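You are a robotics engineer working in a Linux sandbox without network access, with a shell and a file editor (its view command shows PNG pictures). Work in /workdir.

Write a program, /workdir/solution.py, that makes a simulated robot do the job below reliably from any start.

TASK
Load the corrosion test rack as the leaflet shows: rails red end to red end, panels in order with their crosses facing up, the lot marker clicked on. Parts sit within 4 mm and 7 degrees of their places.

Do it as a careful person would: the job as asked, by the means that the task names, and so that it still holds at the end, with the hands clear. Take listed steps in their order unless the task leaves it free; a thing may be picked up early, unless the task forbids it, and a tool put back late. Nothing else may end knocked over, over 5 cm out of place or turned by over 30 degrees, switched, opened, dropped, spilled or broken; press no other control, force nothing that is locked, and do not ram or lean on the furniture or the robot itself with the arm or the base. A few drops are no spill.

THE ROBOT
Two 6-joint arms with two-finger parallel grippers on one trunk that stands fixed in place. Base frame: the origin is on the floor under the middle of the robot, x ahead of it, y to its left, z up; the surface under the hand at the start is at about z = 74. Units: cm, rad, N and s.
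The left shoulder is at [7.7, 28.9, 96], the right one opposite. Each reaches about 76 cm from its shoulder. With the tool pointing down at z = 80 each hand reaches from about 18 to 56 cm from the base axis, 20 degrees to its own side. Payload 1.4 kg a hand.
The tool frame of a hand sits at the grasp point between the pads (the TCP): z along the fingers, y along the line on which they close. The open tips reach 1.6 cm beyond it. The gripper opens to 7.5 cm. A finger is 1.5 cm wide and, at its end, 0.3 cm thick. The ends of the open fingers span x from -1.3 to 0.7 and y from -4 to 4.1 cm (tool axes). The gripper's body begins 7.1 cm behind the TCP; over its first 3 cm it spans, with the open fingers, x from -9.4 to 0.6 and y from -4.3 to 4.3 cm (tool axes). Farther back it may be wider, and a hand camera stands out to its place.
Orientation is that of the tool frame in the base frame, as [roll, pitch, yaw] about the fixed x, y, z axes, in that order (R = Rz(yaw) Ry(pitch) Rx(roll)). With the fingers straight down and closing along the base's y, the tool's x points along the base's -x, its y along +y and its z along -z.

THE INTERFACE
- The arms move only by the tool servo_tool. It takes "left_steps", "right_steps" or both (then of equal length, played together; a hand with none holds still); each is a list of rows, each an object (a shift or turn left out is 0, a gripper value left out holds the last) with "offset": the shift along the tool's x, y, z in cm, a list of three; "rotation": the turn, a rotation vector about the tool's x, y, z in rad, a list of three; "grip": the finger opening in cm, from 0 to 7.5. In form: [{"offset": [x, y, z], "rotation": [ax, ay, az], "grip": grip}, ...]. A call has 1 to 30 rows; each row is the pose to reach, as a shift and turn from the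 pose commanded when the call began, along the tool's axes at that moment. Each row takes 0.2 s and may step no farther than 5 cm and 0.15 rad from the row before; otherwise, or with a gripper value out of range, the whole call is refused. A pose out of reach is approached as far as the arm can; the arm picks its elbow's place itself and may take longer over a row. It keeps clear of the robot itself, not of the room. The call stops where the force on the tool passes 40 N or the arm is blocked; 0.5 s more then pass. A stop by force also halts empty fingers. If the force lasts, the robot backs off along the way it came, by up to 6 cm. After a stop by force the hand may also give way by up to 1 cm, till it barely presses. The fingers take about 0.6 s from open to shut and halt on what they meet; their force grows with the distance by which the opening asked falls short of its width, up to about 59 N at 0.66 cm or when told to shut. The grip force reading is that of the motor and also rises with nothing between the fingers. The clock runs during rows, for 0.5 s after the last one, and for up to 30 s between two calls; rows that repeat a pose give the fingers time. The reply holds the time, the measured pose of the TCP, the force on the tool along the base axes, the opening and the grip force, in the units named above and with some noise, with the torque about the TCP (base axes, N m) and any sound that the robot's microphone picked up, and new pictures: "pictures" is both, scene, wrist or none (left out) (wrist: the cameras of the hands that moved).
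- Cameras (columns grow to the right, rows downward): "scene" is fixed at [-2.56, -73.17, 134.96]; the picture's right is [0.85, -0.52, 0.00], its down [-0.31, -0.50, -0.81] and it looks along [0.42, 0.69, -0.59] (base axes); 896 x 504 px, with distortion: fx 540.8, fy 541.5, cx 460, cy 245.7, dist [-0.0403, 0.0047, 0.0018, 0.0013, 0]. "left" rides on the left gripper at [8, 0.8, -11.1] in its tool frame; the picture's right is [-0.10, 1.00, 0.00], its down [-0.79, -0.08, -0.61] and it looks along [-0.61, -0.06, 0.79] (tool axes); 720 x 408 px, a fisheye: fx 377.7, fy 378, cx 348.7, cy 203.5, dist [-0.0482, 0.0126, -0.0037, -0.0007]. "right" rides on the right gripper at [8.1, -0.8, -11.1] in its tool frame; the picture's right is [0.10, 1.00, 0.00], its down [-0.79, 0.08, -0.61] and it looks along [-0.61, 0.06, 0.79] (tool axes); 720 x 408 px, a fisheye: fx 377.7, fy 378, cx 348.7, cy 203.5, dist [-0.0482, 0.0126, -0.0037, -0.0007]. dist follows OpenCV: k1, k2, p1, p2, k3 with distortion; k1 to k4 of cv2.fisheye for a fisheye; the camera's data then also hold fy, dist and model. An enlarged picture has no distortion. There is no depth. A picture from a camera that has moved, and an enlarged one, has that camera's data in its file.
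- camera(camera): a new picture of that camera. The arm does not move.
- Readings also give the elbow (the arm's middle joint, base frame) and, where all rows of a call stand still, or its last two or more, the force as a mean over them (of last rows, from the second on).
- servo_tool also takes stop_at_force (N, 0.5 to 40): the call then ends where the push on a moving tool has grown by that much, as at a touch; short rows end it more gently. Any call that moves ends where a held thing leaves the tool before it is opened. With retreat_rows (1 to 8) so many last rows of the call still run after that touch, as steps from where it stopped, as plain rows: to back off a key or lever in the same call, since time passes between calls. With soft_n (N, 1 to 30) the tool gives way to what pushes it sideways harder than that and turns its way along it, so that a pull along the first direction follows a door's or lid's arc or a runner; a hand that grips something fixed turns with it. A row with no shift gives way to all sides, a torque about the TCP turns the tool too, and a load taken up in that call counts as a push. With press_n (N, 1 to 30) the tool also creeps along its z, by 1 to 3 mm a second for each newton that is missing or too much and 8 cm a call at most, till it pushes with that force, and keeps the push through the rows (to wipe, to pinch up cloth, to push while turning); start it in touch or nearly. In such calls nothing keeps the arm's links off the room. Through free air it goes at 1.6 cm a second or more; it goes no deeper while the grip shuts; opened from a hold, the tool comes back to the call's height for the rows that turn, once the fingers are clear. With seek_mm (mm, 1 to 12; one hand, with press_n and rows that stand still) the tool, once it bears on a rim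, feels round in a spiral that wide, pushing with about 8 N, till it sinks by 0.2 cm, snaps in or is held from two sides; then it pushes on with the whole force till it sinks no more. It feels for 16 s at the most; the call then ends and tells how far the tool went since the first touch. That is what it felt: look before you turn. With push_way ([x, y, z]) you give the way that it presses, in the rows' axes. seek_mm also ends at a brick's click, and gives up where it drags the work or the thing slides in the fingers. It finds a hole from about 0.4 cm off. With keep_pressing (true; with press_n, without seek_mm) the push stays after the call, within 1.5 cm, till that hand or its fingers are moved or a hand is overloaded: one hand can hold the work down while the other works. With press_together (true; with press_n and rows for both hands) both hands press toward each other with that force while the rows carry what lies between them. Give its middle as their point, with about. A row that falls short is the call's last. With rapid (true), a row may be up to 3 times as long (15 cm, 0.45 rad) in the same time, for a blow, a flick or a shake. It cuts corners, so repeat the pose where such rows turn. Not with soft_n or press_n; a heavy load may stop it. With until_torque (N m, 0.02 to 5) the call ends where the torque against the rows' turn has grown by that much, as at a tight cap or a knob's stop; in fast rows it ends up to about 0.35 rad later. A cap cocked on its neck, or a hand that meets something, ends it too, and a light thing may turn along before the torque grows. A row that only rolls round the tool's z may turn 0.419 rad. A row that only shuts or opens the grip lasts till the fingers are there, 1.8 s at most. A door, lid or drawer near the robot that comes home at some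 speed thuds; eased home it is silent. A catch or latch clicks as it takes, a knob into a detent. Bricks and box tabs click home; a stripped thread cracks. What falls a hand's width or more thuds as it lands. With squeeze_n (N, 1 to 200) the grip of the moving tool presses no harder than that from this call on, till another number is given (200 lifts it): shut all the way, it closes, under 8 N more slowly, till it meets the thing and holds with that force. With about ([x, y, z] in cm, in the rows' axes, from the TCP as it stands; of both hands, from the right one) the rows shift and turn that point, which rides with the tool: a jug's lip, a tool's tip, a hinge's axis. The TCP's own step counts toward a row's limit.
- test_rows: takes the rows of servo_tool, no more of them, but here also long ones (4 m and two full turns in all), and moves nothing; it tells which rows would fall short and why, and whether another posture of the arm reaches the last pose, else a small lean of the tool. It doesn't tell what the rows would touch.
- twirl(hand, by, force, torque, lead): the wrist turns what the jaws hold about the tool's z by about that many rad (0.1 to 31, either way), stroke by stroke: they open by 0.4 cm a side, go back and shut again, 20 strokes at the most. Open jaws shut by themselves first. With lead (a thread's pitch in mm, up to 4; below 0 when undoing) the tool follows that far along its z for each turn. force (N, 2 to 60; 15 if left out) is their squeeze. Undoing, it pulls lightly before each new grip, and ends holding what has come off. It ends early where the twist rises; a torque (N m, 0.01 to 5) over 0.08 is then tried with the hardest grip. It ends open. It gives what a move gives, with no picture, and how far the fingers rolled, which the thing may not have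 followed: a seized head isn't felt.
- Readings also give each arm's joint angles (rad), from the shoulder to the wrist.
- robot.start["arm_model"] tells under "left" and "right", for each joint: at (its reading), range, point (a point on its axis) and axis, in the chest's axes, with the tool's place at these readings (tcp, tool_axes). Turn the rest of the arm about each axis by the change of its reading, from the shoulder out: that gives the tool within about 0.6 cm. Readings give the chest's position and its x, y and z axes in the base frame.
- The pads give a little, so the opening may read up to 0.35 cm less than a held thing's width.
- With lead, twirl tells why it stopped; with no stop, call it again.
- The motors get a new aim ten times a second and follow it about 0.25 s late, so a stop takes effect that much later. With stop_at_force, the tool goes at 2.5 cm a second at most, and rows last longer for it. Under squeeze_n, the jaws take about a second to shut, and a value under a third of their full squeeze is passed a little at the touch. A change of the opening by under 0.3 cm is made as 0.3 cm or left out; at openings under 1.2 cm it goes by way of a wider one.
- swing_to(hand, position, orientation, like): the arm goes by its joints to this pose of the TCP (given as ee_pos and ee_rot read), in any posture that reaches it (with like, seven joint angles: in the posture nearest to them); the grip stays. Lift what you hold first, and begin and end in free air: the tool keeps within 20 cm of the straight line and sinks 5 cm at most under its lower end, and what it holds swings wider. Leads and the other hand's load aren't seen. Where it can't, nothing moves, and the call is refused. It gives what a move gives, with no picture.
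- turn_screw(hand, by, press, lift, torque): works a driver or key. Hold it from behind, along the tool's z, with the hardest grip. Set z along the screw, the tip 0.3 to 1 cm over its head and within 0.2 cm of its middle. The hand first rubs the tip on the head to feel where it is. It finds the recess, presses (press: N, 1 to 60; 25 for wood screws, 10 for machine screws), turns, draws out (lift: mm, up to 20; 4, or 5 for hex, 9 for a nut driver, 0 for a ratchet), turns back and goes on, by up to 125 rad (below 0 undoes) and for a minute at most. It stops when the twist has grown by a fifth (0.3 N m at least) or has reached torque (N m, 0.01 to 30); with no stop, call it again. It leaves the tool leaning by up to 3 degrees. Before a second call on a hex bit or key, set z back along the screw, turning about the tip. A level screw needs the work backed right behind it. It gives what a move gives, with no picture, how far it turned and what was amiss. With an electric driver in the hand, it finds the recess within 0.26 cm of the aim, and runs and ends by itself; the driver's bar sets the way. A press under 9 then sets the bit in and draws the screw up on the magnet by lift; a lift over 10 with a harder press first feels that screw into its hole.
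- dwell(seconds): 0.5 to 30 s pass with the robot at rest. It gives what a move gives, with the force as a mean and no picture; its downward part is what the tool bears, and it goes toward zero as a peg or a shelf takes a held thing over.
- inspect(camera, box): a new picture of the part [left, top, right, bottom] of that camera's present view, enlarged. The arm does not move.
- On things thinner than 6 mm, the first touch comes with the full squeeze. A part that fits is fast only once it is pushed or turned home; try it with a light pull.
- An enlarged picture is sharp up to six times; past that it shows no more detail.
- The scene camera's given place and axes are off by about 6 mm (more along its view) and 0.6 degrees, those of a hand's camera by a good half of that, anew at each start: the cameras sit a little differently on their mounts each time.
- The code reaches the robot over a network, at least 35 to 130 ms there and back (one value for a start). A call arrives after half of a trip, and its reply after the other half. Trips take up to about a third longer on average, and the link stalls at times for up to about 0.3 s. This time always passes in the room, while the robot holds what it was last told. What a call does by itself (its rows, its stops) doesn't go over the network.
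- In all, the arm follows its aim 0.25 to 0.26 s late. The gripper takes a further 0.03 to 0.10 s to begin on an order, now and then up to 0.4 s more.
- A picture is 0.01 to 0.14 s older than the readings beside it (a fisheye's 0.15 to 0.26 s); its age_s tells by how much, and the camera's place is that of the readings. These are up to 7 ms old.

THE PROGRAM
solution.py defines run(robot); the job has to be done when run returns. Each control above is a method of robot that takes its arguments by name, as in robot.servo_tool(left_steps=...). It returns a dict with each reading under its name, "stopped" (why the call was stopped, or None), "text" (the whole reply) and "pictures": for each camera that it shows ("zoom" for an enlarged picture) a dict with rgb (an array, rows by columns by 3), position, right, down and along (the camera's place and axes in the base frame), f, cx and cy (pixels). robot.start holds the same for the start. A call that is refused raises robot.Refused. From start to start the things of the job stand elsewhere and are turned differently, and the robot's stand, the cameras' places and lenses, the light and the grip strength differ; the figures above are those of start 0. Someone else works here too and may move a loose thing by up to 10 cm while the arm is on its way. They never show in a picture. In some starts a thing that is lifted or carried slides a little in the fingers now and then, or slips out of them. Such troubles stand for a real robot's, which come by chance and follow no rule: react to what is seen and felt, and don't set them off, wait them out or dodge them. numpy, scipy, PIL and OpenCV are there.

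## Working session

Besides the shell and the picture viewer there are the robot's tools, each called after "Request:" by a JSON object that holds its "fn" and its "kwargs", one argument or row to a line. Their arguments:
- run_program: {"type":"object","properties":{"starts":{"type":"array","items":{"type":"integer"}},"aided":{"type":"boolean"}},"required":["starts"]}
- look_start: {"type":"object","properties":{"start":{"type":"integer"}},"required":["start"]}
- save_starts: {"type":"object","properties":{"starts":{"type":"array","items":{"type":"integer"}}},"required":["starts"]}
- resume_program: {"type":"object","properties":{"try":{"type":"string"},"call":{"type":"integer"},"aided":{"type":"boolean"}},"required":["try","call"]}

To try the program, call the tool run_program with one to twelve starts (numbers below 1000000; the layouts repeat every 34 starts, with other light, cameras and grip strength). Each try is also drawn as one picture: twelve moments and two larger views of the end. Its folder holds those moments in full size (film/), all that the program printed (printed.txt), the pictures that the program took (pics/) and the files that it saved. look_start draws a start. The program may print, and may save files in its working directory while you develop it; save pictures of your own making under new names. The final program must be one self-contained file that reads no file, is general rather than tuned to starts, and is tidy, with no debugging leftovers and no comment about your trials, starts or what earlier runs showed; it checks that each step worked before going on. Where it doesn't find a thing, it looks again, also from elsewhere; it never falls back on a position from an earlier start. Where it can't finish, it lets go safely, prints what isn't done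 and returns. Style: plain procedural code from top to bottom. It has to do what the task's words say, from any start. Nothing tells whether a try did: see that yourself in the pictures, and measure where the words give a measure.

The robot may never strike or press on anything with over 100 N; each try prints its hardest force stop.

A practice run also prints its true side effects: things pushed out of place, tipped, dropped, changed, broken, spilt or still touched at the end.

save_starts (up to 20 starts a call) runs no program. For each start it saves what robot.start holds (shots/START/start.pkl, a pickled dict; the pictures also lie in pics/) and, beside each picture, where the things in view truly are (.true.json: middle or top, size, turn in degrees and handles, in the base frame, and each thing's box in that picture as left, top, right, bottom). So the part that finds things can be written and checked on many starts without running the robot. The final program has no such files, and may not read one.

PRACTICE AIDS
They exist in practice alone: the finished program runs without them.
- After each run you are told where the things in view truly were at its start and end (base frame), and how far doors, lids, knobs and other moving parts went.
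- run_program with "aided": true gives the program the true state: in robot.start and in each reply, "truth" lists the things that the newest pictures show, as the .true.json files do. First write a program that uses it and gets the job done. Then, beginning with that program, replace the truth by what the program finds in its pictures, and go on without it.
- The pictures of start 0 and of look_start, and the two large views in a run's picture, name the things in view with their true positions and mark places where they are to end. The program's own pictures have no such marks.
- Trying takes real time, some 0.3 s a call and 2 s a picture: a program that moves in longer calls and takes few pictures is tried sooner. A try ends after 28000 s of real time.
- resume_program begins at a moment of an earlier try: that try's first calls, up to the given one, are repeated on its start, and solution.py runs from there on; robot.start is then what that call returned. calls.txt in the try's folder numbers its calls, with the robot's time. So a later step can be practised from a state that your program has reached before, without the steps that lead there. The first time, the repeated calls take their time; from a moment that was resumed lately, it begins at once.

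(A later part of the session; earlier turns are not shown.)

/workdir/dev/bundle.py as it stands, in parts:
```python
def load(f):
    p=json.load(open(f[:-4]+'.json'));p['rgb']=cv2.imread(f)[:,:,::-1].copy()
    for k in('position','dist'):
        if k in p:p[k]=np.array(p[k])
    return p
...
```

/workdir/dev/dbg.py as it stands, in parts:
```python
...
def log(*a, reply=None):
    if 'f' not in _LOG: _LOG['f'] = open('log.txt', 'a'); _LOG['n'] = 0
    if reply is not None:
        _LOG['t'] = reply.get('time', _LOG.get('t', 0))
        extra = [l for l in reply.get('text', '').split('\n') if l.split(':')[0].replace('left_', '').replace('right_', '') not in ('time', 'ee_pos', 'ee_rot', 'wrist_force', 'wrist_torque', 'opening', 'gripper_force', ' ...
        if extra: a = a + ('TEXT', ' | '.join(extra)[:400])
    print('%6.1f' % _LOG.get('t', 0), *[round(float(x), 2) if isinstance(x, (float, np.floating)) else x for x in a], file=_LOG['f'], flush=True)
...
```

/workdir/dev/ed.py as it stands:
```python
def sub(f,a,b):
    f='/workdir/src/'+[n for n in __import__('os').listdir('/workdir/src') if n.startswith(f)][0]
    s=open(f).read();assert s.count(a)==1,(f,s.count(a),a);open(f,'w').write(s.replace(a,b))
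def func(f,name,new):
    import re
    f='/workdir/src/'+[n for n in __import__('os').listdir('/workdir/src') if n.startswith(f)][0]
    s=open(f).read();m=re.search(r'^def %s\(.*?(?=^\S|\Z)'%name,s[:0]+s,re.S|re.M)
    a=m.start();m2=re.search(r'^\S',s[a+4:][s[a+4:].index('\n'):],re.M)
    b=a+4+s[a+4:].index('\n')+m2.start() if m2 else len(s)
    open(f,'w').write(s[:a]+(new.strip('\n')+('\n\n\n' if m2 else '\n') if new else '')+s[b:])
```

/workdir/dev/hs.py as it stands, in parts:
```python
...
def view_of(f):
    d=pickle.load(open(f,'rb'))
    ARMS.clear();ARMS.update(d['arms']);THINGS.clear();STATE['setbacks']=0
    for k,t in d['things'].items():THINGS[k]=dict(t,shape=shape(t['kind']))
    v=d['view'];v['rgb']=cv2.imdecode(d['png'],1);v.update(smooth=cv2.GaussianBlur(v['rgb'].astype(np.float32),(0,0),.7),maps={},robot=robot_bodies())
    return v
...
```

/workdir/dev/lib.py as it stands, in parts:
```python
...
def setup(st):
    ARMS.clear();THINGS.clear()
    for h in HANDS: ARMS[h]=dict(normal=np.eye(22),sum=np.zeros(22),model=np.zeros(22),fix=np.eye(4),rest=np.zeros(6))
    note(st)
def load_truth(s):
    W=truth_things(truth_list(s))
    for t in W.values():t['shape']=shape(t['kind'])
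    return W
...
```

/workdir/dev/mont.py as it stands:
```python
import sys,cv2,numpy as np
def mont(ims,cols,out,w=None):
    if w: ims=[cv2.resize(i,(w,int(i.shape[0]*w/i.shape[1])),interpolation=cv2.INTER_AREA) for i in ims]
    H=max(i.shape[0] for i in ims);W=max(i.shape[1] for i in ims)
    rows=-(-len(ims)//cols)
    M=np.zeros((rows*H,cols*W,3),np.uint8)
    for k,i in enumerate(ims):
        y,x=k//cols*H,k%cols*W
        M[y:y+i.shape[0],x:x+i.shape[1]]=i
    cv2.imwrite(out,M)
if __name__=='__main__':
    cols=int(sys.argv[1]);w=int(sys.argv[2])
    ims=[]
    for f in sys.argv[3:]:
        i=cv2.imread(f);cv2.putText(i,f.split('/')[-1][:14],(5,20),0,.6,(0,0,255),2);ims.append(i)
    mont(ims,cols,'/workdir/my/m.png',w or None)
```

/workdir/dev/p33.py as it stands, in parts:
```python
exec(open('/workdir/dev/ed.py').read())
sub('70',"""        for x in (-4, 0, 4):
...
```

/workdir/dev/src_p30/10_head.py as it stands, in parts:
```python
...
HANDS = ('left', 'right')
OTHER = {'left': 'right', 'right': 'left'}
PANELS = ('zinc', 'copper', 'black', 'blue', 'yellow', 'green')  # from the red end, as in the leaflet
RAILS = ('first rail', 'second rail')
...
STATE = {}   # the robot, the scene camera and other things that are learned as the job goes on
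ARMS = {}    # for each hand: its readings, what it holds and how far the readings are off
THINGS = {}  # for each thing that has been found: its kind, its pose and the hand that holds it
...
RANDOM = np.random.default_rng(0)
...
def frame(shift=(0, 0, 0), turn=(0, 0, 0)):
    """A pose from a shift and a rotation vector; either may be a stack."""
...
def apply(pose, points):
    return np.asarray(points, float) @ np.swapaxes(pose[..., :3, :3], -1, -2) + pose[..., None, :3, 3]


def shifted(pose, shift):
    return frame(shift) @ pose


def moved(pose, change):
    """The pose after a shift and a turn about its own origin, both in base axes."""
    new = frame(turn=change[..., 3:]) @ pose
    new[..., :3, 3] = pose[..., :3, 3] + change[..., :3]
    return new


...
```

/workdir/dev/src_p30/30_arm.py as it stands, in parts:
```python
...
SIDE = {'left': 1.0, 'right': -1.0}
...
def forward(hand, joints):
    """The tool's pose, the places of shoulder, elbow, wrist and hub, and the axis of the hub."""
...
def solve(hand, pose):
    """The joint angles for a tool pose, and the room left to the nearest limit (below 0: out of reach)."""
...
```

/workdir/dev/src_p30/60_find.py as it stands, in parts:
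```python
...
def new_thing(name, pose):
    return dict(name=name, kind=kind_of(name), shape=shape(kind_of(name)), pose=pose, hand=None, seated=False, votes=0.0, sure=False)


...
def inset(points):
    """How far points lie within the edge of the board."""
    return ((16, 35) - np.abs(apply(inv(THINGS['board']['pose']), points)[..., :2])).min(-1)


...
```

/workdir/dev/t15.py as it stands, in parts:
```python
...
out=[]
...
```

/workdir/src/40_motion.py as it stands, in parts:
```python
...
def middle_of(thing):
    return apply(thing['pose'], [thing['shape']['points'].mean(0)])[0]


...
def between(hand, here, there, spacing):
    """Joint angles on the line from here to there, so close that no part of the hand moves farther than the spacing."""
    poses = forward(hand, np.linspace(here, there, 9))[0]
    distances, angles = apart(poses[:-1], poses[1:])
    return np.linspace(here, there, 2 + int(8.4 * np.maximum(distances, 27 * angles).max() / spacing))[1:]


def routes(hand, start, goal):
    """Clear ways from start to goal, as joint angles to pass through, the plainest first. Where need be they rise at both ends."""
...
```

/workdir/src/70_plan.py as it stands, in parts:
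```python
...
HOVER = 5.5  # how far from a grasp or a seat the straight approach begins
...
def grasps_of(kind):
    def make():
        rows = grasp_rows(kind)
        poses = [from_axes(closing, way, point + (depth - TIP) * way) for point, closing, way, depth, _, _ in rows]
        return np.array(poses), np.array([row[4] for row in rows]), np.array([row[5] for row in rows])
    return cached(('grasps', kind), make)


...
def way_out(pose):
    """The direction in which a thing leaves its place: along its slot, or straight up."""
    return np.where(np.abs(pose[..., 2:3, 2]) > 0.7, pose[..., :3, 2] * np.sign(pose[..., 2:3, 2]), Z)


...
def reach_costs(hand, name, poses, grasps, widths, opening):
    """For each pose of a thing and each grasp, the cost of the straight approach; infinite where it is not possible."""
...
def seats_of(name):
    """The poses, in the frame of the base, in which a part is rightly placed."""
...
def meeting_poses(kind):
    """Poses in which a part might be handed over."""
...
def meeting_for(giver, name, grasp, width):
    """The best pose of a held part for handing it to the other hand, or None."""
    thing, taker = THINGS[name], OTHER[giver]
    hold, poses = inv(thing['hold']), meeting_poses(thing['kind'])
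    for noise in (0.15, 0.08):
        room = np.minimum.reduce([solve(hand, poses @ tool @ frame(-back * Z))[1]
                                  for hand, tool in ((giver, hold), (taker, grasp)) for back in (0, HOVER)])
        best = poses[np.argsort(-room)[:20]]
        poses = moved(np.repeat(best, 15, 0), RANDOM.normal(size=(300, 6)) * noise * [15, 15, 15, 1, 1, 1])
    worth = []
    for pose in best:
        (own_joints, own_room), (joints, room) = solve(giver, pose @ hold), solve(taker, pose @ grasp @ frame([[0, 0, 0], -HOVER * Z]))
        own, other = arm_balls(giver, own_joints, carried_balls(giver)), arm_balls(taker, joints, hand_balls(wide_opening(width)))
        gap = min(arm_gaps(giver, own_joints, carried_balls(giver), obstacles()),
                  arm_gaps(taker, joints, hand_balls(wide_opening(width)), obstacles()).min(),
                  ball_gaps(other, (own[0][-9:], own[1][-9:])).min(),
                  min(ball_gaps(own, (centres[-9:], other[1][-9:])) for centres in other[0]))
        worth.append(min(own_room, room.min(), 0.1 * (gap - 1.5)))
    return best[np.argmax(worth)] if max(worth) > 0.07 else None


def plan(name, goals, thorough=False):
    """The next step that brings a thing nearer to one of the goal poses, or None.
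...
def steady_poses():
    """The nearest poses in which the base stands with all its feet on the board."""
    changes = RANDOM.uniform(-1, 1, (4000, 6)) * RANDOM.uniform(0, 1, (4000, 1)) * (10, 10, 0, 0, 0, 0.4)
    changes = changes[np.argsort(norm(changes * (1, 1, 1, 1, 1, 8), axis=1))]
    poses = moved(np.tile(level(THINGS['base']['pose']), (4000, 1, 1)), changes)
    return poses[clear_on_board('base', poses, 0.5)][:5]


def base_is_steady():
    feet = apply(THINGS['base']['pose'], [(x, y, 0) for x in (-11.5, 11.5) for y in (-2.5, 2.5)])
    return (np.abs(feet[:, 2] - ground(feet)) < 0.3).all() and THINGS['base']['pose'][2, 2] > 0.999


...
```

Request:
{"fn": "run_program", "kwargs": {
  "starts": [228,215,222,224,227,126,91]
}}

```text
start 228: the program ran to its end; ended at 176 s after 114 calls; force stops 0; side effects: none; picture: runs/042_start228/film.png
truly, at the start (base frame, cm): panel rack base middle [42.1, -10.5, 77.4], turned 139.0 degrees; slotted rail middle [49.2, -7.0, 76.7], turned -45.0 degrees; slotted rail middle [62.7, 6.4, 76.7], turned 135.0 degrees; zinc plated test panel middle [75.7, -18.8, 78.9], turned -135.0 degrees; copper plated test panel middle [48.3, 18.8, 78.9], turned 45.0 degrees; black oxide test panel middle [75.0, -8.2, 78.9], turned -135.0 degrees; blue painted test panel middle [37.7, 19.6, 78.9], turned -135.0 degrees; yellow painted test panel middle [65.1, -18.1, 78.9], turned 45.0 degrees; green painted test panel middle [38.4, 9.0, 78.9], turned -135.0 degrees; lot marker middle [72.3, -24.3, 76.1], turned 84.0 degrees; red banana plug middle [35.9, 35.1, 74.6], turned -45.0 degrees; red banana plug middle [33.0, 38.0, 74.6], turned -45.0 degrees; yellow banana plug middle [29.8, 41.2,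 74.6], turned -45.0 degrees; yellow banana plug middle [27.0, 44.0, 74.6], turned -45.0 degrees; corrosion test kit board middle [54.6, -1.7, 75.3], turned -45.0 degrees; red test lead middle [45.3, 47.4, 74.3]
truly, at the end (base frame, cm): panel rack base middle [43.2, -8.4, 77.4], turned 135.0 degrees; slotted rail middle [49.2, -7.0, 76.7], turned -45.0 degrees; slotted rail middle [42.2, -9.5, 78.2], turned 135.0 degrees; zinc plated test panel middle [75.7, -18.8, 78.9], turned -135.0 degrees; copper plated test panel middle [48.3, 18.8, 78.9], turned 45.0 degrees; black oxide test panel middle [75.0, -8.2, 78.9], turned -135.0 degrees; blue painted test panel middle [37.7, 19.6, 78.9], turned -135.0 degrees; yellow painted test panel middle [65.1, -18.1, 78.9], turned 45.0 degrees; green painted test panel middle [38.3, 9.0, 78.9], turned -135.0 degrees; lot marker middle [72.1, -24.2, 76.1], turned 138.0 degrees; corrosion test kit board middle [54.6, -1.7, 75.3], turned -45.0 degrees; red banana plug middle [35.9, 35.1, 74.6], turned -45.0 degrees
WALL GRIP
setback first rail the base has turned in the fingers
setback first rail the base is not where it was

start 215: the program ran to its end; ended at 208 s after 121 calls; force stops 0; side effects: none; picture: runs/042_start215/film.png
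truly, at the start (base frame, cm): panel rack base middle [28.5, -12.3, 77.4], turned -100.0 degrees; slotted rail middle [35.7, -19.3, 76.7], turned -91.0 degrees; slotted rail middle [54.7, -19.5, 76.7], turned 89.0 degrees; zinc plated test panel middle [45.9, -46.4, 78.9], turned 179.0 degrees; copper plated test panel middle [53.4, -0.5, 78.9], turned -1.0 degrees; black oxide test panel middle [52.9, -38.5, 78.9], turned 179.0 degrees; blue painted test panel middle [46.5, 7.6, 78.9], turned 179.0 degrees; yellow painted test panel middle [38.9, -38.3, 78.9], turned -1.0 degrees; green painted test panel middle [39.4, -0.4, 78.9], turned 179.0 degrees; lot marker middle [32.7, -48.7, 76.1], turned -155.0 degrees; corrosion test kit board middle [43.2, -19.4, 75.3], turned -91.0 degrees; red banana plug middle [55.2, 19.5, 74.6], turned -90.0 degrees; red banana plug middle [55.2, 23.5, 74.6], turned -90.0 degrees; leaflet middle [74.0, -27.2, 87.3], turned -82.0 degrees; yellow banana plug middle [55.2, 28.0, 74.6], turned -90.0 degrees
truly, at the end (base frame, cm): panel rack base middle [48.3, -18.2, 77.4], turned -96.0 degrees; slotted rail middle [35.7, -19.3, 76.7], turned -91.0 degrees; slotted rail middle [46.8, -18.0, 78.2], turned -96.0 degrees; zinc plated test panel middle [45.9, -46.4, 78.9], turned 179.0 degrees; copper plated test panel middle [53.4, -0.5, 78.9], turned -1.0 degrees; black oxide test panel middle [52.9, -38.5, 78.9], turned 179.0 degrees; blue painted test panel middle [46.5, 7.6, 78.9], turned 179.0 degrees; yellow painted test panel middle [38.9, -38.3, 78.9], turned -1.0 degrees; green painted test panel middle [39.4, -0.4, 78.9], turned 179.0 degrees; lot marker middle [32.6, -48.8, 76.1], turned -128.0 degrees; corrosion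 test kit board middle [43.2, -19.4, 75.3], turned -91.0 degrees; leaflet middle [74.0, -27.2, 87.3], turned -82.0 degrees; black banana plug middle [55.2, -57.5, 74.6], turned -90.0 degrees; black banana plug middle [55.2, -61.5, 74.6], turned -90.0 degrees; green banana plug middle [55.2, -66.0, 74.6], turned -90.0 degrees; black test lead middle [70.6, -59.5, 74.3]
WALL GRIP
setback first rail the base has turned in the fingers
setback first rail the base is not where it was

start 222: the program ran to its end; ended at 150 s after 96 calls; force stops 0; side effects: none; picture: runs/042_start222/film.png
truly, at the start (base frame, cm): panel rack base middle [43.0, 5.9, 77.4], turned 141.0 degrees; slotted rail middle [40.4, 28.3, 76.7], turned -50.0 degrees; slotted rail middle [48.3, 37.0, 76.7], turned 135.0 degrees; zinc plated test panel middle [61.6, 12.0, 78.9], turned -135.0 degrees; copper plated test panel middle [33.7, 49.2, 78.9], turned 45.0 degrees; black oxide test panel middle [60.8, 22.6, 78.9], turned -135.0 degrees; blue painted test panel middle [23.1, 49.8, 78.9], turned -135.0 degrees; yellow painted test panel middle [51.0, 12.6, 78.9], turned 45.0 degrees; green painted test panel middle [23.9, 39.2, 78.9], turned -135.0 degrees; lot marker middle [54.6, 12.9, 76.1], turned 149.0 degrees; corrosion test kit board middle [40.2, 28.8, 75.3], turned -45.0 degrees; red banana plug middle [21.7, 63.4, 74.6], turned -45.0 degrees; red banana plug middle [18.9, 66.3, 74.6], turned -45.0 degrees; leaflet middle [59.9, 56.0, 87.3], turned -34.0 degrees; yellow banana plug middle [15.7, 69.4, 74.6], turned -45.0 degrees; yellow banana plug middle [12.9, 72.3, 74.6], turned -45.0 degrees
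truly, at the end (base frame, cm): panel rack base middle [42.9, 8.1, 77.4], turned 136.0 degrees; slotted rail middle [40.4, 28.3, 76.7], turned -50.0 degrees; slotted rail middle [41.9, 7.0, 78.2], turned 136.0 degrees; zinc plated test panel middle [61.6, 12.0, 78.9], turned -135.0 degrees; copper plated test panel middle [33.7, 49.2, 78.9], turned 45.0 degrees; black oxide test panel middle [60.8, 22.6, 78.9], turned -135.0 degrees; blue painted test panel middle [23.1, 49.8, 78.9], turned -135.0 degrees; yellow painted test panel middle [51.0, 12.6, 78.9], turned 45.0 degrees; lot marker middle [54.5, 12.8, 76.1], turned -156.0 degrees; corrosion test kit board middle [40.2, 28.8, 75.3], turned -45.0 degrees; black banana plug middle [76.2, 9.0, 74.6], turned -45.0 degrees

start 224: the program ran to its end; ended at 148 s after 92 calls; force stops 0; side effects: none; picture: runs/042_start224/film.png
truly, at the start (base frame, cm): panel rack base middle [34.3, -1.8, 77.4], turned 91.0 degrees; slotted rail middle [40.7, -9.1, 76.7], turned -90.0 degrees; slotted rail middle [61.9, -11.5, 76.7], turned 89.0 degrees; zinc plated test panel middle [51.0, -36.2, 78.9], turned 180.0 degrees; copper plated test panel middle [58.3, 9.8, 78.9], turned 0.0 degrees; black oxide test panel middle [58.1, -28.2, 78.9], turned 180.0 degrees; blue painted test panel middle [51.4, 17.8, 78.9], turned 180.0 degrees; yellow painted test panel middle [44.1, -28.1, 78.9], turned 0.0 degrees; green painted test panel middle [44.3, 9.9, 78.9], turned 180.0 degrees; lot marker middle [35.2, -31.0, 76.1], turned 13.0 degrees; corrosion test kit board middle [48.2, -9.1, 75.3], turned -90.0 degrees; red banana plug middle [60.2, 29.5, 74.6], turned -90.0 degrees; black banana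 plug middle [60.2, -47.5, 74.6], turned -90.0 degrees; red banana plug middle [60.2, 33.5, 74.6], turned -90.0 degrees; black banana plug middle [60.2, -51.5, 74.6], turned -90.0 degrees; green banana plug middle [60.2, -56.0, 74.6], turned -90.0 degrees
truly, at the end (base frame, cm): panel rack base middle [35.3, -0.6, 77.4], turned 90.0 degrees; slotted rail middle [40.7, -9.1, 76.7], turned -90.0 degrees; slotted rail middle [33.8, -0.6, 78.2], turned 90.0 degrees; zinc plated test panel middle [51.0, -36.2, 78.9], turned 180.0 degrees; copper plated test panel middle [58.3, 9.8, 78.9], turned 0.0 degrees; black oxide test panel middle [58.1, -28.2, 78.9], turned 180.0 degrees; blue painted test panel middle [51.4, 17.8, 78.9], turned 180.0 degrees; yellow painted test panel middle [44.1, -28.1, 78.9], turned 0.0 degrees; green painted test panel middle [44.3, 9.9, 78.9], turned 180.0 degrees; lot marker middle [35.3, -30.9, 76.1], turned 88.0 degrees; corrosion test kit board middle [48.2, -9.1, 75.3], turned -90.0 degrees

start 227: the program ran to its end; ended at 142 s after 88 calls; force stops 0; side effects: none; picture: runs/042_start227/film.png
truly, at the start (base frame, cm): panel rack base middle [28.0, -4.8, 76.9], turned 91.0 degrees; slotted rail middle [37.1, -8.4, 76.7], turned -90.0 degrees; slotted rail middle [56.1, -8.3, 76.7], turned 90.0 degrees; zinc plated test panel middle [47.7, -35.3, 78.9], turned -180.0 degrees; copper plated test panel middle [54.5, 10.7, 78.9], turned 0.0 degrees; black oxide test panel middle [54.7, -27.3, 78.9], turned -180.0 degrees; blue painted test panel middle [47.5, 18.7, 78.9], turned -180.0 degrees; yellow painted test panel middle [40.7, -27.4, 78.9], turned 0.0 degrees; green painted test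 panel middle [40.5, 10.6, 78.9], turned -180.0 degrees; lot marker middle [33.2, -35.8, 76.1], turned -150.0 degrees; corrosion test kit board middle [44.6, -8.4, 75.3], turned -90.0 degrees; red banana plug middle [55.2, 29.5, 74.6], turned -90.0 degrees; red banana plug middle [55.2, 33.5, 74.6], turned -90.0 degrees; yellow banana plug middle [55.2, 38.0, 74.6], turned -90.0 degrees; yellow banana plug middle [55.2, 42.0, 74.6], turned -90.0 degrees
truly, at the end (base frame, cm): panel rack base middle [31.7, -2.8, 77.4], turned 90.0 degrees; slotted rail middle [37.1, -8.4, 76.7], turned -90.0 degrees; slotted rail middle [30.3, -2.7, 78.2], turned 90.0 degrees; zinc plated test panel middle [47.7, -35.3, 78.9], turned -180.0 degrees; copper plated test panel middle [54.5, 10.7, 78.9], turned 0.0 degrees; black oxide test panel middle [54.7, -27.3, 78.9], turned -180.0 degrees; blue painted test panel middle [47.5, 18.7, 78.9], turned -180.0 degrees; yellow painted test panel middle [40.7, -27.4, 78.9], turned 0.0 degrees; green painted test panel middle [40.5, 10.6, 78.9], turned -180.0 degrees; lot marker middle [33.2, -35.8, 76.1], turned -150.0 degrees; corrosion test kit board middle [44.6, -8.4, 75.3], turned -90.0 degrees; yellow banana plug middle [55.2, 42.0, 74.6], turned -90.0 degrees

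start 126: the program ran to its end; ended at 146 s after 97 calls; force stops 0; side effects: none; picture: runs/042_start126/film.png
truly, at the start (base frame, cm): panel rack base middle [42.1, -10.5, 77.4], turned 139.0 degrees; slotted rail middle [49.2, -7.0, 76.7], turned -45.0 degrees; slotted rail middle [62.7, 6.4, 76.7], turned 135.0 degrees; zinc plated test panel middle [75.7, -18.8, 78.9], turned -135.0 degrees; copper plated test panel middle [48.3, 18.8, 78.9], turned 45.0 degrees; black oxide test panel middle [75.0, -8.2, 78.9], turned -135.0 degrees; blue painted test panel middle [37.7, 19.6, 78.9], turned -135.0 degrees; yellow painted test panel middle [65.1, -18.1, 78.9], turned 45.0 degrees; green painted test panel middle [38.4, 9.0, 78.9], turned -135.0 degrees; lot marker middle [72.3, -24.3, 76.1], turned 84.0 degrees; red banana plug middle [35.9, 35.1, 74.6], turned -45.0 degrees; red banana plug middle [33.0, 38.0, 74.6], turned -45.0 degrees; yellow banana plug middle [29.8, 41.2, 74.6], turned -45.0 degrees; corrosion test kit board middle [54.6, -1.7, 75.3], turned -45.0 degrees; yellow banana plug middle [27.0, 44.0, 74.6], turned -45.0 degrees; red test lead middle [45.3, 47.4, 74.3]
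truly, at the end (base frame, cm): panel rack base middle [43.3, -8.8, 77.4], turned 136.0 degrees; slotted rail middle [49.2, -7.0, 76.7], turned -45.0 degrees; slotted rail middle [42.3, -10.0, 78.2], turned 136.0 degrees; zinc plated test panel middle [75.7, -18.8, 78.9], turned -135.0 degrees; copper plated test panel middle [48.3, 18.8, 78.9], turned 45.0 degrees; black oxide test panel middle [75.0, -8.2, 78.9], turned -135.0 degrees; blue painted test panel middle [37.7, 19.6, 78.9], turned -135.0 degrees; yellow painted test panel middle [65.1, -18.1, 78.9], turned 45.0 degrees; green painted test panel middle [38.4, 9.0, 78.9], turned -135.0 degrees; lot marker middle [72.1, -24.2, 76.1], turned 138.0 degrees; corrosion test kit board middle [54.6, -1.7, 75.3], turned -45.0 degrees; red banana plug middle [35.9, 35.1, 74.6], turned -45.0 degrees

start 91: the program ran to its end; ended at 151 s after 90 calls; force stops 0; side effects: none; picture: runs/042_start91/film.png
truly, at the start (base frame, cm): panel rack base middle [28.0, -4.8, 76.9], turned 92.0 degrees; slotted rail middle [37.1, -8.4, 76.7], turned -90.0 degrees; slotted rail middle [56.1, -8.3, 76.7], turned 90.0 degrees; zinc plated test panel middle [47.7, -35.3, 78.9], turned -180.0 degrees; copper plated test panel middle [54.5, 10.7, 78.9], turned 0.0 degrees; black oxide test panel middle [54.7, -27.3, 78.9], turned -180.0 degrees; blue painted test panel middle [47.5, 18.7, 78.9], turned -180.0 degrees; yellow painted test panel middle [40.7, -27.4, 78.9], turned 0.0 degrees; green painted test panel middle [40.5, 10.6, 78.9], turned -180.0 degrees; lot marker middle [33.3, -35.8, 76.1], turned -150.0 degrees; red banana plug middle [55.2, 29.5, 74.6], turned -90.0 degrees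; red banana plug middle [55.2, 33.5, 74.6], turned -90.0 degrees; yellow banana plug middle [55.2, 38.0, 74.6], turned -90.0 degrees; black banana plug middle [55.2, -47.5, 74.6], turned -90.0 degrees; black banana plug middle [55.2, -51.5, 74.6], turned -90.0 degrees; green banana plug middle [55.2, -56.0, 74.6], turned -90.0 degrees
truly, at the end (base frame, cm): panel rack base middle [31.7, -5.8, 77.4], turned 90.0 degrees; slotted rail middle [37.1, -8.4, 76.7], turned -90.0 degrees; slotted rail middle [33.2, -5.8, 78.2], turned 90.0 degrees; zinc plated test panel middle [47.7, -35.3, 78.9], turned -180.0 degrees; copper plated test panel middle [54.5, 10.7, 78.9], turned 0.0 degrees; black oxide test panel middle [54.7, -27.3, 78.9], turned -180.0 degrees; blue painted test panel middle [47.5, 18.7, 78.9], turned -180.0 degrees; yellow painted test panel middle [40.7, -27.4, 78.9], turned 0.0 degrees; green painted test panel middle [40.5, 10.6, 78.9], turned -180.0 degrees; lot marker middle [33.3, -35.8, 76.1], turned -150.0 degrees; corrosion test kit board middle [44.6, -8.3, 75.3], turned -90.0 degrees; black banana plug middle [55.2, -47.5, 74.6], turned -90.0 degrees; black banana plug middle [55.2, -51.5, 74.6], turned -90.0 degrees; yellow banana plug middle [55.2, 42.0, 74.6], turned -90.0 degrees
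```

```bash
cd /workdir && grep -h "STEP base pick" runs/042_*/log.txt | cut -c1-100; echo; ls -d runs/03[3-9]_* runs/04[01]_* | wc -l; grep -c "hand over" runs/03[3-9]_*/log.txt runs/04[01]_*/log.txt | grep -v ":0"; echo rests; grep -h "STEP.* rest " runs/03[3-9]_*/log.txt runs/04[01]_*/log.txt | awk '{print $3}' | sort | uniq -c; echo; python3 - <<'EOF'
import glob,re
for f in sorted(glob.glob('runs/03[3-9]_*/log.txt')+glob.glob('runs/04[01]_*/log.txt')):
    L=open(f).read().split('\n');held=None;out=[];t0=0
    for i,l in enumerate(L):
        w=l.split()
        if len(w)>2 and w[1]=='closing':held=w[2];t0=float(w[0])
        if len(w)>2 and w[1]=='grip' and w[3]!='0' and held and float(w[3])<7.4:held=None
        if 'SETBACK' in l and 'not where' in l:
            drop='left the tool' in L[i-1] or ' op 0.0 ' in L[i-1]
            out.append('%s:%s'%(w[3],'DROP+%.0fs'%(float(w[0])-t0) if drop else 'moved(held %s)'%held));held=None if drop else held
    if out:print(f[5:-8],*out)
EOF
```

```text
  19.0 STEP base pick right 0.45 6.55 [-0.26 -0.   -0.97  0.18  0.    1.99]
  22.6 STEP base pick right 0.35 6.55 [ 0.    0.   -1.    0.    0.    2.01]
  20.5 STEP base pick left 0.42 6.55 [-0.26 -0.   -0.97  0.18  0.    1.99]
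  18.8 STEP base pick left 0.44 6.55 [-0.26 -0.   -0.97  0.18  0.    1.99]
  20.8 STEP base pick right 0.53 6.55 [ 0.    0.   -1.    0.    0.    2.01]
  18.6 STEP base pick right 0.42 6.55 [ 0.    0.   -1.    0.    0.    2.01]
  18.3 STEP base pick right 0.42 6.55 [ 0.    0.   -1.    0.    0.    2.01]

40
runs/033_start120/log.txt:1
runs/037_start105/log.txt:1
runs/037_start122/log.txt:2
runs/037_start97/log.txt:1
runs/037_start98/log.txt:3
runs/039_start136/log.txt:1
runs/039_start154/log.txt:1
runs/039_start165/log.txt:1
runs/039_start45/log.txt:2
runs/040_start136/log.txt:1
runs/040_start45/log.txt:1
runs/041_start204/log.txt:1
runs/041_start222/log.txt:1
runs/041_start224/log.txt:1
runs/041_start233/log.txt:2
rests
     13 black
      3 blue
      4 copper
      2 first
      5 marker
      3 second
      2 yellow

037_start45 first:moved(held None) second:moved(held first) base:moved(held first)
039_start105 base:moved(held black) base:moved(held black) base:moved(held black) base:moved(held black) base:moved(held black) base:moved(held black)
040_start207 copper:moved(held None)
040_start35 marker:moved(held None)
040_start45 zinc:DROP+11s yellow:DROP+4s
041_start215 marker:moved(held None)
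041_start216 yellow:DROP+4s
041_start222 first:DROP+4s
041_start224 black:DROP+5s
041_start228 base:DROP+4s
041_start233 black:DROP+9s
```

```bash
cd /workdir && sed -n '/^def inset/,/^def [a-z_]*(.*:$/p;/^def ground/,+4p' src/*.py | head -20; cat > dev/t21.py <<'EOF'
exec(open('/workdir/dev/hs.py').read())
for f in sorted(glob.glob('runs/03[3-9]_*/log.txt')+glob.glob('runs/04[01]_*/log.txt')):
    ns=[int(l.split()[2]) for l in open(f) if ' snap ' in l and ' meet ' in l][::3];out=[]
    for n in ns:
        view_of(f[:-7]+'s%03d.pkl'%n);t=[t for t in THINGS.values() if t['hand']][0]
        out.append('%s %s inset %.1f'%(t['name'],middle_of(t).round(),inset([middle_of(t)])[0]))
    if out:print(f[5:-8],*out)
EOF
python3 dev/t21.py; head -c 600 runs/041_start233/calls.txt
```

```text
def inset(points):
    """How far points lie within the edge of the board."""
    return ((16, 35) - np.abs(apply(inv(THINGS['board']['pose']), points)[..., :2])).min(-1)


def ground(points):
def ground(points):
    """The height of the board or the table under points."""
    return np.where(inset(points) > 0, BOARD_Z, TABLE_Z)


033_start120 zinc [39. -3. 99.] inset -7.0
037_start105 black [ 41.  -9. 102.] inset 7.4
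037_start122 black [30.  5. 92.] inset -3.0 black [43. 11. 98.] inset 9.2
037_start97 second rail [ 33.   5. 100.] inset 8.1
037_start98 copper [27.  5. 99.] inset -6.9 copper [ 46.  -8. 101.] inset 11.8 copper [50.  8. 96.] inset 15.5
039_start136 second rail [ 32.   5. 102.] inset 6.8
039_start154 zinc [ 37.  -9. 103.] inset -12.6
039_start165 first rail [29. 10. 91.] inset 3.6
039_start45 copper [ 46. -15.  97.] inset 13.5 copper [44. -3. 98.] inset 15.2
040_start136 second rail [33. -7. 91.] inset 8.1
040_start45 zinc [ 37.   2. 104.] inset 9.4
041_start204 second rail [32. -8. 90.] inset 9.3
041_start222 zinc [35.  2. 99.] inset -7.1
041_start224 black [ 27.  -0. 106.] inset -6.5
041_start233 second rail [39.  0. 93.] inset 15.4 black [ 42.   0. 101.] inset 12.2
1 1.6 s servo_tool
2 1.7 s camera
3 3.7 s servo_tool
4 3.8 s camera
5 5.3 s servo_tool
6 5.4 s camera
7 7.2 s servo_tool
8 7.3 s camera
9 12.2 s test_rows
10 16.2 s servo_tool
11 16.3 s test_rows
12 22.3 s servo_tool
13 22.4 s camera
14 22.8 s inspect
15 23.1 s inspect
16 23.4 s inspect
17 53.4 s servo_tool
18 53.6 s test_rows
19 60.0 s servo_tool
20 62.8 s servo_tool
21 62.9 s camera
22 65.2 s servo_tool
23 65.3 s camera
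24 67.0 s servo_tool
25 68.4 s servo_tool
26 69.8 s servo_tool
27 71.2 s servo_tool
28 72.7 s servo_tool
29 72.8 s camera
30 75.2 s servo_tool
31 78.0 s servo_tool
32 78.1 s 
```

```bash
cd /workdir && cat > dev/p34.py <<'EOF'
exec(open('/workdir/dev/ed.py').read())
sub('70','''    """The best pose of a held part for handing it to the other hand, or None."""
    thing, taker = THINGS[name], OTHER[giver]
    hold, poses = inv(thing['hold']), meeting_poses(thing['kind'])
''','''    """The best pose of a held part for handing it to the other hand, over the board if possible, or None."""
    thing, taker = THINGS[name], OTHER[giver]
    hold, poses = inv(thing['hold']), meeting_poses(thing['kind'])

    def ranked(poses, room):
        middles = apply(poses, [thing['shape']['points'].mean(0)])[:, 0]
        return np.argsort(0.012 * np.clip(5 - inset(middles), 0, 15) - np.interp(room, (-1, 0.07, 0.08, 0.2, 1), (-2, -0.3, 0, 0.15, 0.3)))

''')
sub('70',"best = poses[np.argsort(-room)[:20]]","best = poses[ranked(poses, room)[:20]]")
sub('70',"return best[np.argmax(worth)] if max(worth) > 0.07 else None","return best[ranked(best, worth)[0]] if max(worth) > 0.07 else None")
EOF
cat > dev/t22.py <<'EOF'
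exec(open('/workdir/dev/lib.py').read())
def out_of(hand,a,b):
    s,e=solve(hand,np.array([a,b]))[0]
    for c in routes(hand,s,e):
        P=forward(hand,np.vstack([between(hand,x,y,1.5) for x,y in zip(c,c[1:])]))[0][:,:3,3]
        return inset(P).min(),min(inset(P[[0,-1]]))
    return 99,99
for s in map(int,sys.argv[1:]):
    t0=time.time();st=pickle.load(open(f'shots/{s}/start.pkl','rb'));setup(st);STATE['setbacks']=0
    for n,t in load_truth(s).items():THINGS[n]=new_thing(n,t['pose'])
    THINGS['marker']['pose']=frame(THINGS['marker']['pose'][:3,3],RANDOM.uniform(0,6.3)*Z)@frame(turn=np.pi/2*Y)
    out=[]
    for h in HANDS:ARMS[h]['read']=frame((20,55*SIDE[h],98),SIDE[h]*Z)@frame(turn=np.pi*Y)
    for name in ('base',)*(not base_is_steady())+RAILS+PANELS+('marker',):
        th=THINGS[name];goals=steady_poses() if name=='base' else THINGS['base']['pose']@seats_of(name)
        for k in range(8):
            p=plan(name,goals)
            if p is None:out.append(name+'!!!');th.update(pose=goals[0],hand=None,seated=True);break
            if p['do']=='pick':th.update(hand=p['hand'],hold=inv(p['grasp']),width=p['width']);ARMS[p['hand']]['opening']=p['width'];at=shifted(th['pose'],HOVER*Z);continue
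            to=p['goal'] if p['do']=='hand over' else shifted(p['goal'],HOVER*way_out(p['goal']))
            lo,ends=out_of(p['hand'],at@inv(th['hold']),to@inv(th['hold']))
            if lo<min(ends-2,2) or lo==99:out.append('%s route %.0f(%.0f)'%(name,lo,ends))
            at=to
            if p['do']=='hand over':
                out.append('%s meet %.0f'%(name,inset([apply(to,[th['shape']['points'].mean(0)])[0]])[0]))
                th.update(hand=OTHER[p['hand']],hold=inv(p['grasp']),width=p['width']);ARMS[th['hand']]['opening']=p['width']
            else:
                th.update(hand=None,pose=p['goal'],seated=p['do']=='place' and name!='base')
                if p['do']=='place':break
    print(s%34,*out,'%.0fs'%(time.time()-t0),sep=', ',flush=True)
EOF
python3 dev/p34.py; ls shots | sort -n | tr '\n' ' '; (python3 dev/t22.py $(seq 1020 1036) > my/r0.txt 2>&1 & python3 dev/t22.py $(seq 1037 1053) > my/r1.txt 2>&1; wait); cat my/r0.txt my/r1.txt | cut -c1-200
```

```text
0 1 2 3 4 5 6 7 8 9 10 11 12 13 14 15 16 17 18 19 20 21 22 23 24 25 26 27 28 29 30 31 32 33 35 45 49 55 1000 1001 1002 1003 1004 1005 1006 1007 1008 1009 1010 1011 1012 1013 1014 1015 1016 1017 1018 1019 1020 1021 1022 1023 1024 1025 1026 1027 1028 1029 1030 1031 1032 1033 1034 1035 1036 1037 1038 1039 1040 1041 1042 1043 1044 1045 1046 1047 1048 1049 1050 1051 1052 1053 1054 1055 1056 1057 1058 0, second rail meet 10, 13s
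1, 4s
2, 2s
3, 7s
4, 4s
5, 2s
6, 4s
7, 2s
8, 2s
9, 2s
10, 2s
11, 2s
12, 4s
13, 2s
14, 2s
15, 2s
16, 2s
17, 2s
18, zinc meet 7, 11s
19, 4s
20, black meet 7, black meet 5, 3s
21, 3s
22, 2s
23, 4s
24, first rail route 2(5), copper meet 9, copper route 0(3), black!!!, 6s
25, 2s
26, 2s
27, 2s
28, 2s
29, second rail meet 8, 13s
30, copper meet 14, copper meet 13, copper meet 9, 4s
31, 2s
32, 4s
33, 2s
```

```bash
cd /workdir && python3 dev/t10.py 1044 1044 1044 24 24 1010 1010 1050 1050 1038 1038; grep -h "STEP" runs/*_start{58,92,126}/log.txt | grep -E "black|zinc" | cut -c1-90 | tail -22
```

```text
1044 R0base2.5 Rf15~5 Lf15~11 Re70 Lf15>e90_Rf30 !!! Re45 Rf60 Rf30 R38~11 9s
1044 R0base2.2 Rf0 Lf15~11 Re70 Lf15>e90_Rf30 !!! Re45 Rf60 Rf30 R46 3s
1044 R0base2.1 Rf0 Lf15~11 Re70 Lf30>e90_Rf30 !!! Re45 Rf60 Rf30 R38 3s
24 R0base2.2 Rf0 Lf15~11 Re70 Lf15>e90_Rf30 !!! Re45 Rf60 Rf30 RE90_L62 5s
24 R0base2.2 Rf0 Lf15~11 Re70 Lf15>e90_Rf30 !!! Re45 Rf60 Rf30 RE90_L62 5s
1010 R0base2.5 Rf0 Lf15~11 Re70 Lf15>e90_Rf30 !!! Re45 Rf60 Re15 RE90_R46 5s
1010 R0base2.1 Rf0 Lf15~11 Re70 Lf15>e90_Rf30 !!! Re45 Rf60 Rf30 R46~11 3s
1050 Rf0 Rf15~5 Rf15 Le30>f120>f120>f15 Re15 Rf60 Rf15 Rf30 R54 1s
1050 Rf0 Rf15~5 Rf15 Le30>f120>f120>f15 Re15 Rf60 Rf15 Rf30 R62 1s
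1038 L15base1.6 Lf0_Lf15 Lf15 Lf60>f45 Lf30_Rf30 Le40 Le15_Rf30 Lf60_Rf30 Lf30 LE90_L46 5s
1038 L15base1.7 Lf0_Lf0 Lf15 Lf60>f45 Lf30_Rf30 Le40 Le15_Rf30 Lf60_Rf30 Le15 LE90_L54 5s
 223.7 STEP zinc pick right 3.65 5.0 [-0.94 -0.   -0.34  1.53  0.    6.96]
 249.0 STEP zinc place right 1.62 None 
 229.9 STEP zinc pick right 3.68 5.0 [-0.94 -0.   -0.34  1.53  0.    6.96]
 254.3 STEP zinc place right 1.62 None 
 240.2 STEP zinc pick right 3.72 5.0 [-0.94 -0.   -0.34  1.53  0.    6.96]
 262.9 STEP zinc place right 1.62 None 
 575.4 STEP black pick right 4.58 5.0 [-0.91 -0.   -0.41  1.06  0.    7.27]
 592.0 STEP black pick right 4.87 5.0 [-0.91 -0.   -0.41  1.06  0.    7.27]
 601.6 STEP black pick right 5.48 5.0 [-0.91 -0.   -0.41  1.06  0.    7.27]
 618.9 STEP black place right 1.63 None 
 660.5 STEP black pick right 1.46 0.3 [-0.   -0.71 -0.71  0.    1.8   6.9 ]
 682.0 STEP black place right 0.12 None 
```

```bash
cd /workdir && ls -d runs/*_start{24,58,92,126}; for d in $(ls -d runs/0[23]*_start{58,92,126}); do echo $d; grep -E "STEP|SETBACK" $d/log.txt | sed -n '/copper/,$p' | cut -c1-70 | awk '{printf "%s %s %s %s | ", $3,$4,$5,$7}'; echo; done; cat > dev/t23.py <<'EOF'
exec(open('/workdir/dev/lib.py').read())
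s=1044;st=pickle.load(open(f'shots/{s}/start.pkl','rb'));setup(st);STATE['setbacks']=0
for n,t in load_truth(s).items():THINGS[n]=new_thing(n,t['pose'])
for n in RAILS+('zinc','copper'):THINGS[n].update(pose=THINGS['base']['pose']@seats_of(n)[0],seated=True)
g,w,c=grasps_of('panel')
def tr(t):
    r=reach_costs('right','black',THINGS['black']['pose'][None],g,w,wide_opening)[0];print(t,[(k,round(r[k],1)) for k in np.nonzero(np.isfinite(r))[0]])
tr('now');jb=jaw_balls
jaw_balls=lambda:np.zeros((0,4));tr('no jaw');jaw_balls=jb
for n in('yellow','marker'):
    t=THINGS.pop(n);tr('no '+n);THINGS[n]=t
tools=THINGS['black']['pose']@g;room=solve('right',tools)[1];k=np.argsort(-room)[:8];print(room[k],w[k],np.degrees(np.arccos(-g[k,2,2])))
EOF
python3 dev/t23.py
```

```text
runs/023_start58
runs/025_start24
runs/027_start92
runs/030_start126
runs/042_start126
runs/023_start58
copper pick left 0.3 | copper hand over 10.17 | copper rest right None | copper pick right 0.3 | copper place right None | there is no to | there is no to | there is no to | there is no to | there is no to | there is no to | there is no to | there is no to | 
runs/027_start92
copper pick left 0.3 | copper hand over 6.38 | no clear way the | copper place right None | there is no to | there is no to | there is no to | there is no to | there is no to | there is no to | there is no to | there is no to | 
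runs/030_start126
copper pick left 0.3 | copper hand over 10.33 | copper rest right None | copper pick right 0.3 | copper place right None | yellow pick right 0.3 | yellow place right None | black pick right 5.0 | the hand met above | black pick right 5.0 | the hand met above | black pick right 5.0 | black place right None | the black does sit | black pick right 0.3 | black place right None | blue pick right 5.0 | blue place right None | yellow pick right 0.3 | yellow place right None | green pick right 0.3 | green place right None | marker pick right 1.8 | marker rest right None | marker pick left 1.8 | marker place left None | press marker right 0.18 | 
now []
no jaw []
no yellow []
no marker []
[ 0.3   0.24  0.17  0.15  0.09  0.02 -0.03 -0.16] [5. 5. 5. 5. 5. 5. 5. 5.] [90. 90. 90. 70. 69. 66. 62. 60.]
```

```bash
cd /workdir && sed -n '1,58p' src/30_arm.py; awk '/STEP black pick/{f=1} /STEP blue/{exit} f' runs/030_start126/log.txt | grep -E "servo|STEP|SETB|closing|grip|test|hold|inserted|seat check" | cut -c1-190 | head -44
```

```text
# ---------------------------------------------------------------- arm geometry and clearance

SIDE = {'left': 1.0, 'right': -1.0}
LOWEST = np.array([-2.583, -1.535, 0.035, -1.535, 0.035, -2.059])
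HIGHEST = np.array([3.019, 2.059, 3.054, 1.535, 3.106, 2.059])
SHOULDER_OUT, UPPER_ARM, FOREARM, ELBOW_BEND, WRIST, TOOL_LENGTH, TOOL_OFFSET = 2.0, 26.4, 25.22, 0.2404, 7.39, 16.65, 4.4


def arm_axis(hand):
    return np.array([6.0, 30.0 * SIDE[hand], 96.0])


def in_plane(azimuth, angle):
    """The direction at an angle from upright, in the plane of an arm."""
    return np.stack([np.sin(angle) * np.cos(azimuth), np.sin(angle) * np.sin(azimuth), np.cos(angle)], -1)


def forward(hand, joints):
    """The tool's pose, the places of shoulder, elbow, wrist and hub, and the axis of the hub."""
    q, side = np.moveaxis(np.asarray(joints, float), -1, 0), SIDE[hand]
    azimuth, pitch = -side * q[0], q[1] + q[2] + q[3]
    shoulder = arm_axis(hand) + SHOULDER_OUT * in_plane(azimuth, 0 * pitch + np.pi / 2)
    elbow = shoulder + UPPER_ARM * in_plane(azimuth, q[1])
    wrist = elbow + FOREARM * in_plane(azimuth, q[1] + q[2] - ELBOW_BEND)
    along, inward = in_plane(azimuth, pitch), in_plane(azimuth, pitch + np.pi / 2)
    across, hub = np.cross(along, inward), wrist + WRIST * along
    swing, roll = (side * (q[4] - np.pi / 2))[..., None], (-side * q[5])[..., None]
    z = np.cos(swing) * along + np.sin(swing) * across
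    x = np.cos(roll) * inward + np.sin(roll) * np.cross(z, inward)
    pose = np.zeros(pitch.shape + (4, 4))
    pose[..., :3, :] = np.stack([x, np.cross(z, x), z, hub + TOOL_LENGTH * z + TOOL_OFFSET * x], -1)
    pose[..., 3, 3] = 1
    return pose, (shoulder, elbow, wrist, hub, inward)


def solve(hand, pose):
    """The joint angles for a tool pose, and the room left to the nearest limit (below 0: out of reach)."""
    side, x, z = SIDE[hand], pose[..., :3, 0], pose[..., :3, 2]
    hub = pose[..., :3, 3] - TOOL_LENGTH * z - TOOL_OFFSET * x - arm_axis(hand)
    azimuth = np.arctan2(hub[..., 1], hub[..., 0])
    outward = in_plane(azimuth, 0 * azimuth + np.pi / 2)
    swing = np.arcsin(np.clip((z * np.cross(Z, outward)).sum(-1), -1, 1))
    pitch = np.arctan2((z * outward).sum(-1), z[..., 2]) % (2 * np.pi)
    out = np.hypot(hub[..., 0], hub[..., 1]) - SHOULDER_OUT - WRIST * np.sin(pitch)
    up = hub[..., 2] - WRIST * np.cos(pitch)
    span = np.hypot(out, up)
    bend = np.arccos(np.clip((span ** 2 - UPPER_ARM ** 2 - FOREARM ** 2) / (2 * UPPER_ARM * FOREARM), -1, 1))
    lift = np.arctan2(out, up) - np.arctan2(FOREARM * np.sin(bend), UPPER_ARM + FOREARM * np.cos(bend))
    inward = in_plane(azimuth, pitch + np.pi / 2)
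    roll = np.arctan2((x * np.cross(z, inward)).sum(-1), (x * inward).sum(-1))
    elbow = bend + ELBOW_BEND
    joints = np.stack([-side * azimuth, lift, elbow, pitch - lift - elbow, np.pi / 2 + side * swing, -side * roll], -1)
    return joints, np.minimum(np.minimum(joints - LOWEST, HIGHEST - joints).min(-1), 0.1 * (UPPER_ARM + FOREARM - span))


def hand_balls(opening):
 575.4 STEP black pick right 4.58 5.0 [-0.91 -0.   -0.41  1.06  0.    7.27]
 576.8 grip right 6.8 None op 6.76 F [0.8 0.7 1.1] 0.0
 581.9   servo right 21 F [-11.4  -2.7  -0.3] op 6.76 lag [ 0.24  0.04  0.64  0.57 -0.75 -0.12]
 583.9   servo right 5 F [ 9.7  2.  -1.3] op 6.76 lag [ 0.19  0.04  0.33  0.29 -0.43  0.03]
 585.3   servo right 2 F [ 4.  -0.6  0.3] op 6.76 lag [-0.08  0.11  0.11 -0.03  0.18  0.17]
 586.7   servo right 3 F [7.1 1.1 0.1] op 6.76 lag [-0.14  0.07  0.18  0.01  0.1   0.2 ]
 588.1   servo right 3 F [10.3  1.5 -2.6] op 6.76 lag [-0.11  0.17  0.17  0.12 -0.16  0.25]
 589.4   servo right 3 F [-3.1 -0.2  2. ] op 6.76 lag [-0.1   0.15  0.48  0.14 -0.27  0.18]
 589.4 SETBACK the hand met something above the black
 592.0   servo right 7 F [ 6.4  2.1 -0.6] op 6.76 lag [-0.07  0.12  0.16 -0.03 -0.02  0.12]
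 592.0 STEP black pick right 4.87 5.0 [-0.91 -0.   -0.41  1.06  0.    7.27]
 593.0 grip right 6.8 None op 6.76 F [ 6.3  1.7 -0.5] 0.0
 594.2   servo right 2 F [-9.  -2.3  0.6] op 6.76 lag [ 0.02  0.05  0.57  0.22 -0.6  -0.13]
 596.0   servo right 4 F [ 9.7  2.2 -0.7] op 6.76 lag [-0.34  0.07 -0.09  0.13  0.27 -0.04]
 597.7   servo right 3 F [ 5.1  1.4 -0.6] op 6.76 lag [ 0.02  0.08  0.08  0.02 -0.21 -0.1 ]
 599.1   servo right 3 F [-8.2 -1.6  0.6] op 6.76 lag [ 0.15  0.11  0.43  0.21 -0.58 -0.09]
 599.1 SETBACK the hand met something above the black
 601.6   servo right 7 F [-3.3 -0.9 -0.7] op 6.76 lag [ 0.13  0.02  0.07  0.01 -0.34 -0.06]
 601.6 STEP black pick right 5.48 5.0 [-0.91 -0.   -0.41  1.06  0.    7.27]
 602.6 grip right 6.8 None op 6.76 F [-2.4 -0.9 -0.9] 0.1
 603.8   servo right 2 F [ 3.4  1.4 -1. ] op 6.76 lag [ 0.07  0.01  0.17  0.14 -0.33 -0.2 ]
 605.8   servo right 5 F [-9.3 -1.5  0. ] op 6.76 lag [ 0.12  0.03  0.43  0.16 -0.24  0.07]
 607.3   servo right 2 F [ 7.5  2.2 -0.9] op 6.76 lag [ 0.06  0.06 -0.2  -0.04  0.05  0.02]
 608.6   servo right 3 F [ 5.2  1.2 -1.6] op 6.76 lag [-0.03  0.06 -0.16 -0.03  0.15  0.02]
 610.0   servo right 3 F [-7.1 -1.8  1.3] op 6.76 lag [ 0.07 -0.01  0.15  0.06 -0.18 -0.04]
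 611.4   servo right 3 F [2.1 0.4 2.2] op 6.76 lag [ 0.04  0.07  0.37  0.12 -0.3   0.11]
 612.9   servo right 3 F [5.1 1.2 0. ] op 6.76 lag [-0.01  0.06  0.07  0.09 -0.15 -0.01]
 614.1   servo right 1 F [ 7.2  3.  -1.6] op 6.76 lag [ 0.03  0.03 -0.11  0.14 -0.01  0.  ]
 614.1 closing black [-0.08  0.   -0.08  0.03  0.11 -0.08]
 616.1 grip right 0 None op 4.92 F [ 7.3  1.8 -0.3] 53.8
 618.9   servo right 10 F [-6.5 -2.2 -1.8] op 4.92 lag [-0.07  0.06 -0.36 -0.21  0.57 -0.06]
 618.9   hold black [ 0.02 -0.   -0.02  0.01  0.17 -0.02] spread 0.36 1
 618.9 STEP black place right 1.63 None 
 625.1   servo right 25 F [-0.4  0.6 -0.1] op 4.92 lag [ 0.05 -0.03  0.09  0.21 -0.01  0.35]
 625.1   hold black [ 0.04 -0.   -0.01  0.01  0.18 -0.01] spread 0.36 1
 627.0   servo right 4 F [-0.3 -1.3 -0.1] op 4.92 lag [ 0.   -0.13  0.04  0.24  0.07  0.31]
 632.7   servo left 23 F [ 0.9 -0.1  0.7] op 2.15 lag [-0.02  0.13  0.07  0.21 -0.18  0.21]
 632.7   hold black [ 0.01  0.01  0.   -0.04  0.1   0.02] spread 0.13 2
 639.2   servo left 23 F [1.5 2.8 0.8] op 2.15 lag [-0.18 -0.   -0.17 -0.02 -0.23 -0.06]
 640.2   servo right 1 F [0.3 0.5 0.8] op 4.92 lag [-0.02 -0.02 -0.05  0.12  0.05  0.11]
 641.1   servo right 1 F [ 0.4 -0.6  0.5] op 4.92 lag [-0.06  0.06 -0.02  0.07  0.26 -0.16]
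 642.1   servo right 1 F [1.3 0.7 0.9] op 4.92 lag [-0.14  0.08  0.04  0.02  0.31 -0.2 ]
 642.1   hold black [ 0.05 -0.    0.    0.01  0.22 -0.02] spread 0.35 1
 643.4   servo right 1 F [ 2.7  3.  -1.2] op 4.92 lag [-0.03 -0.03 -0.16 -0.08  0.09 -0.02]
```

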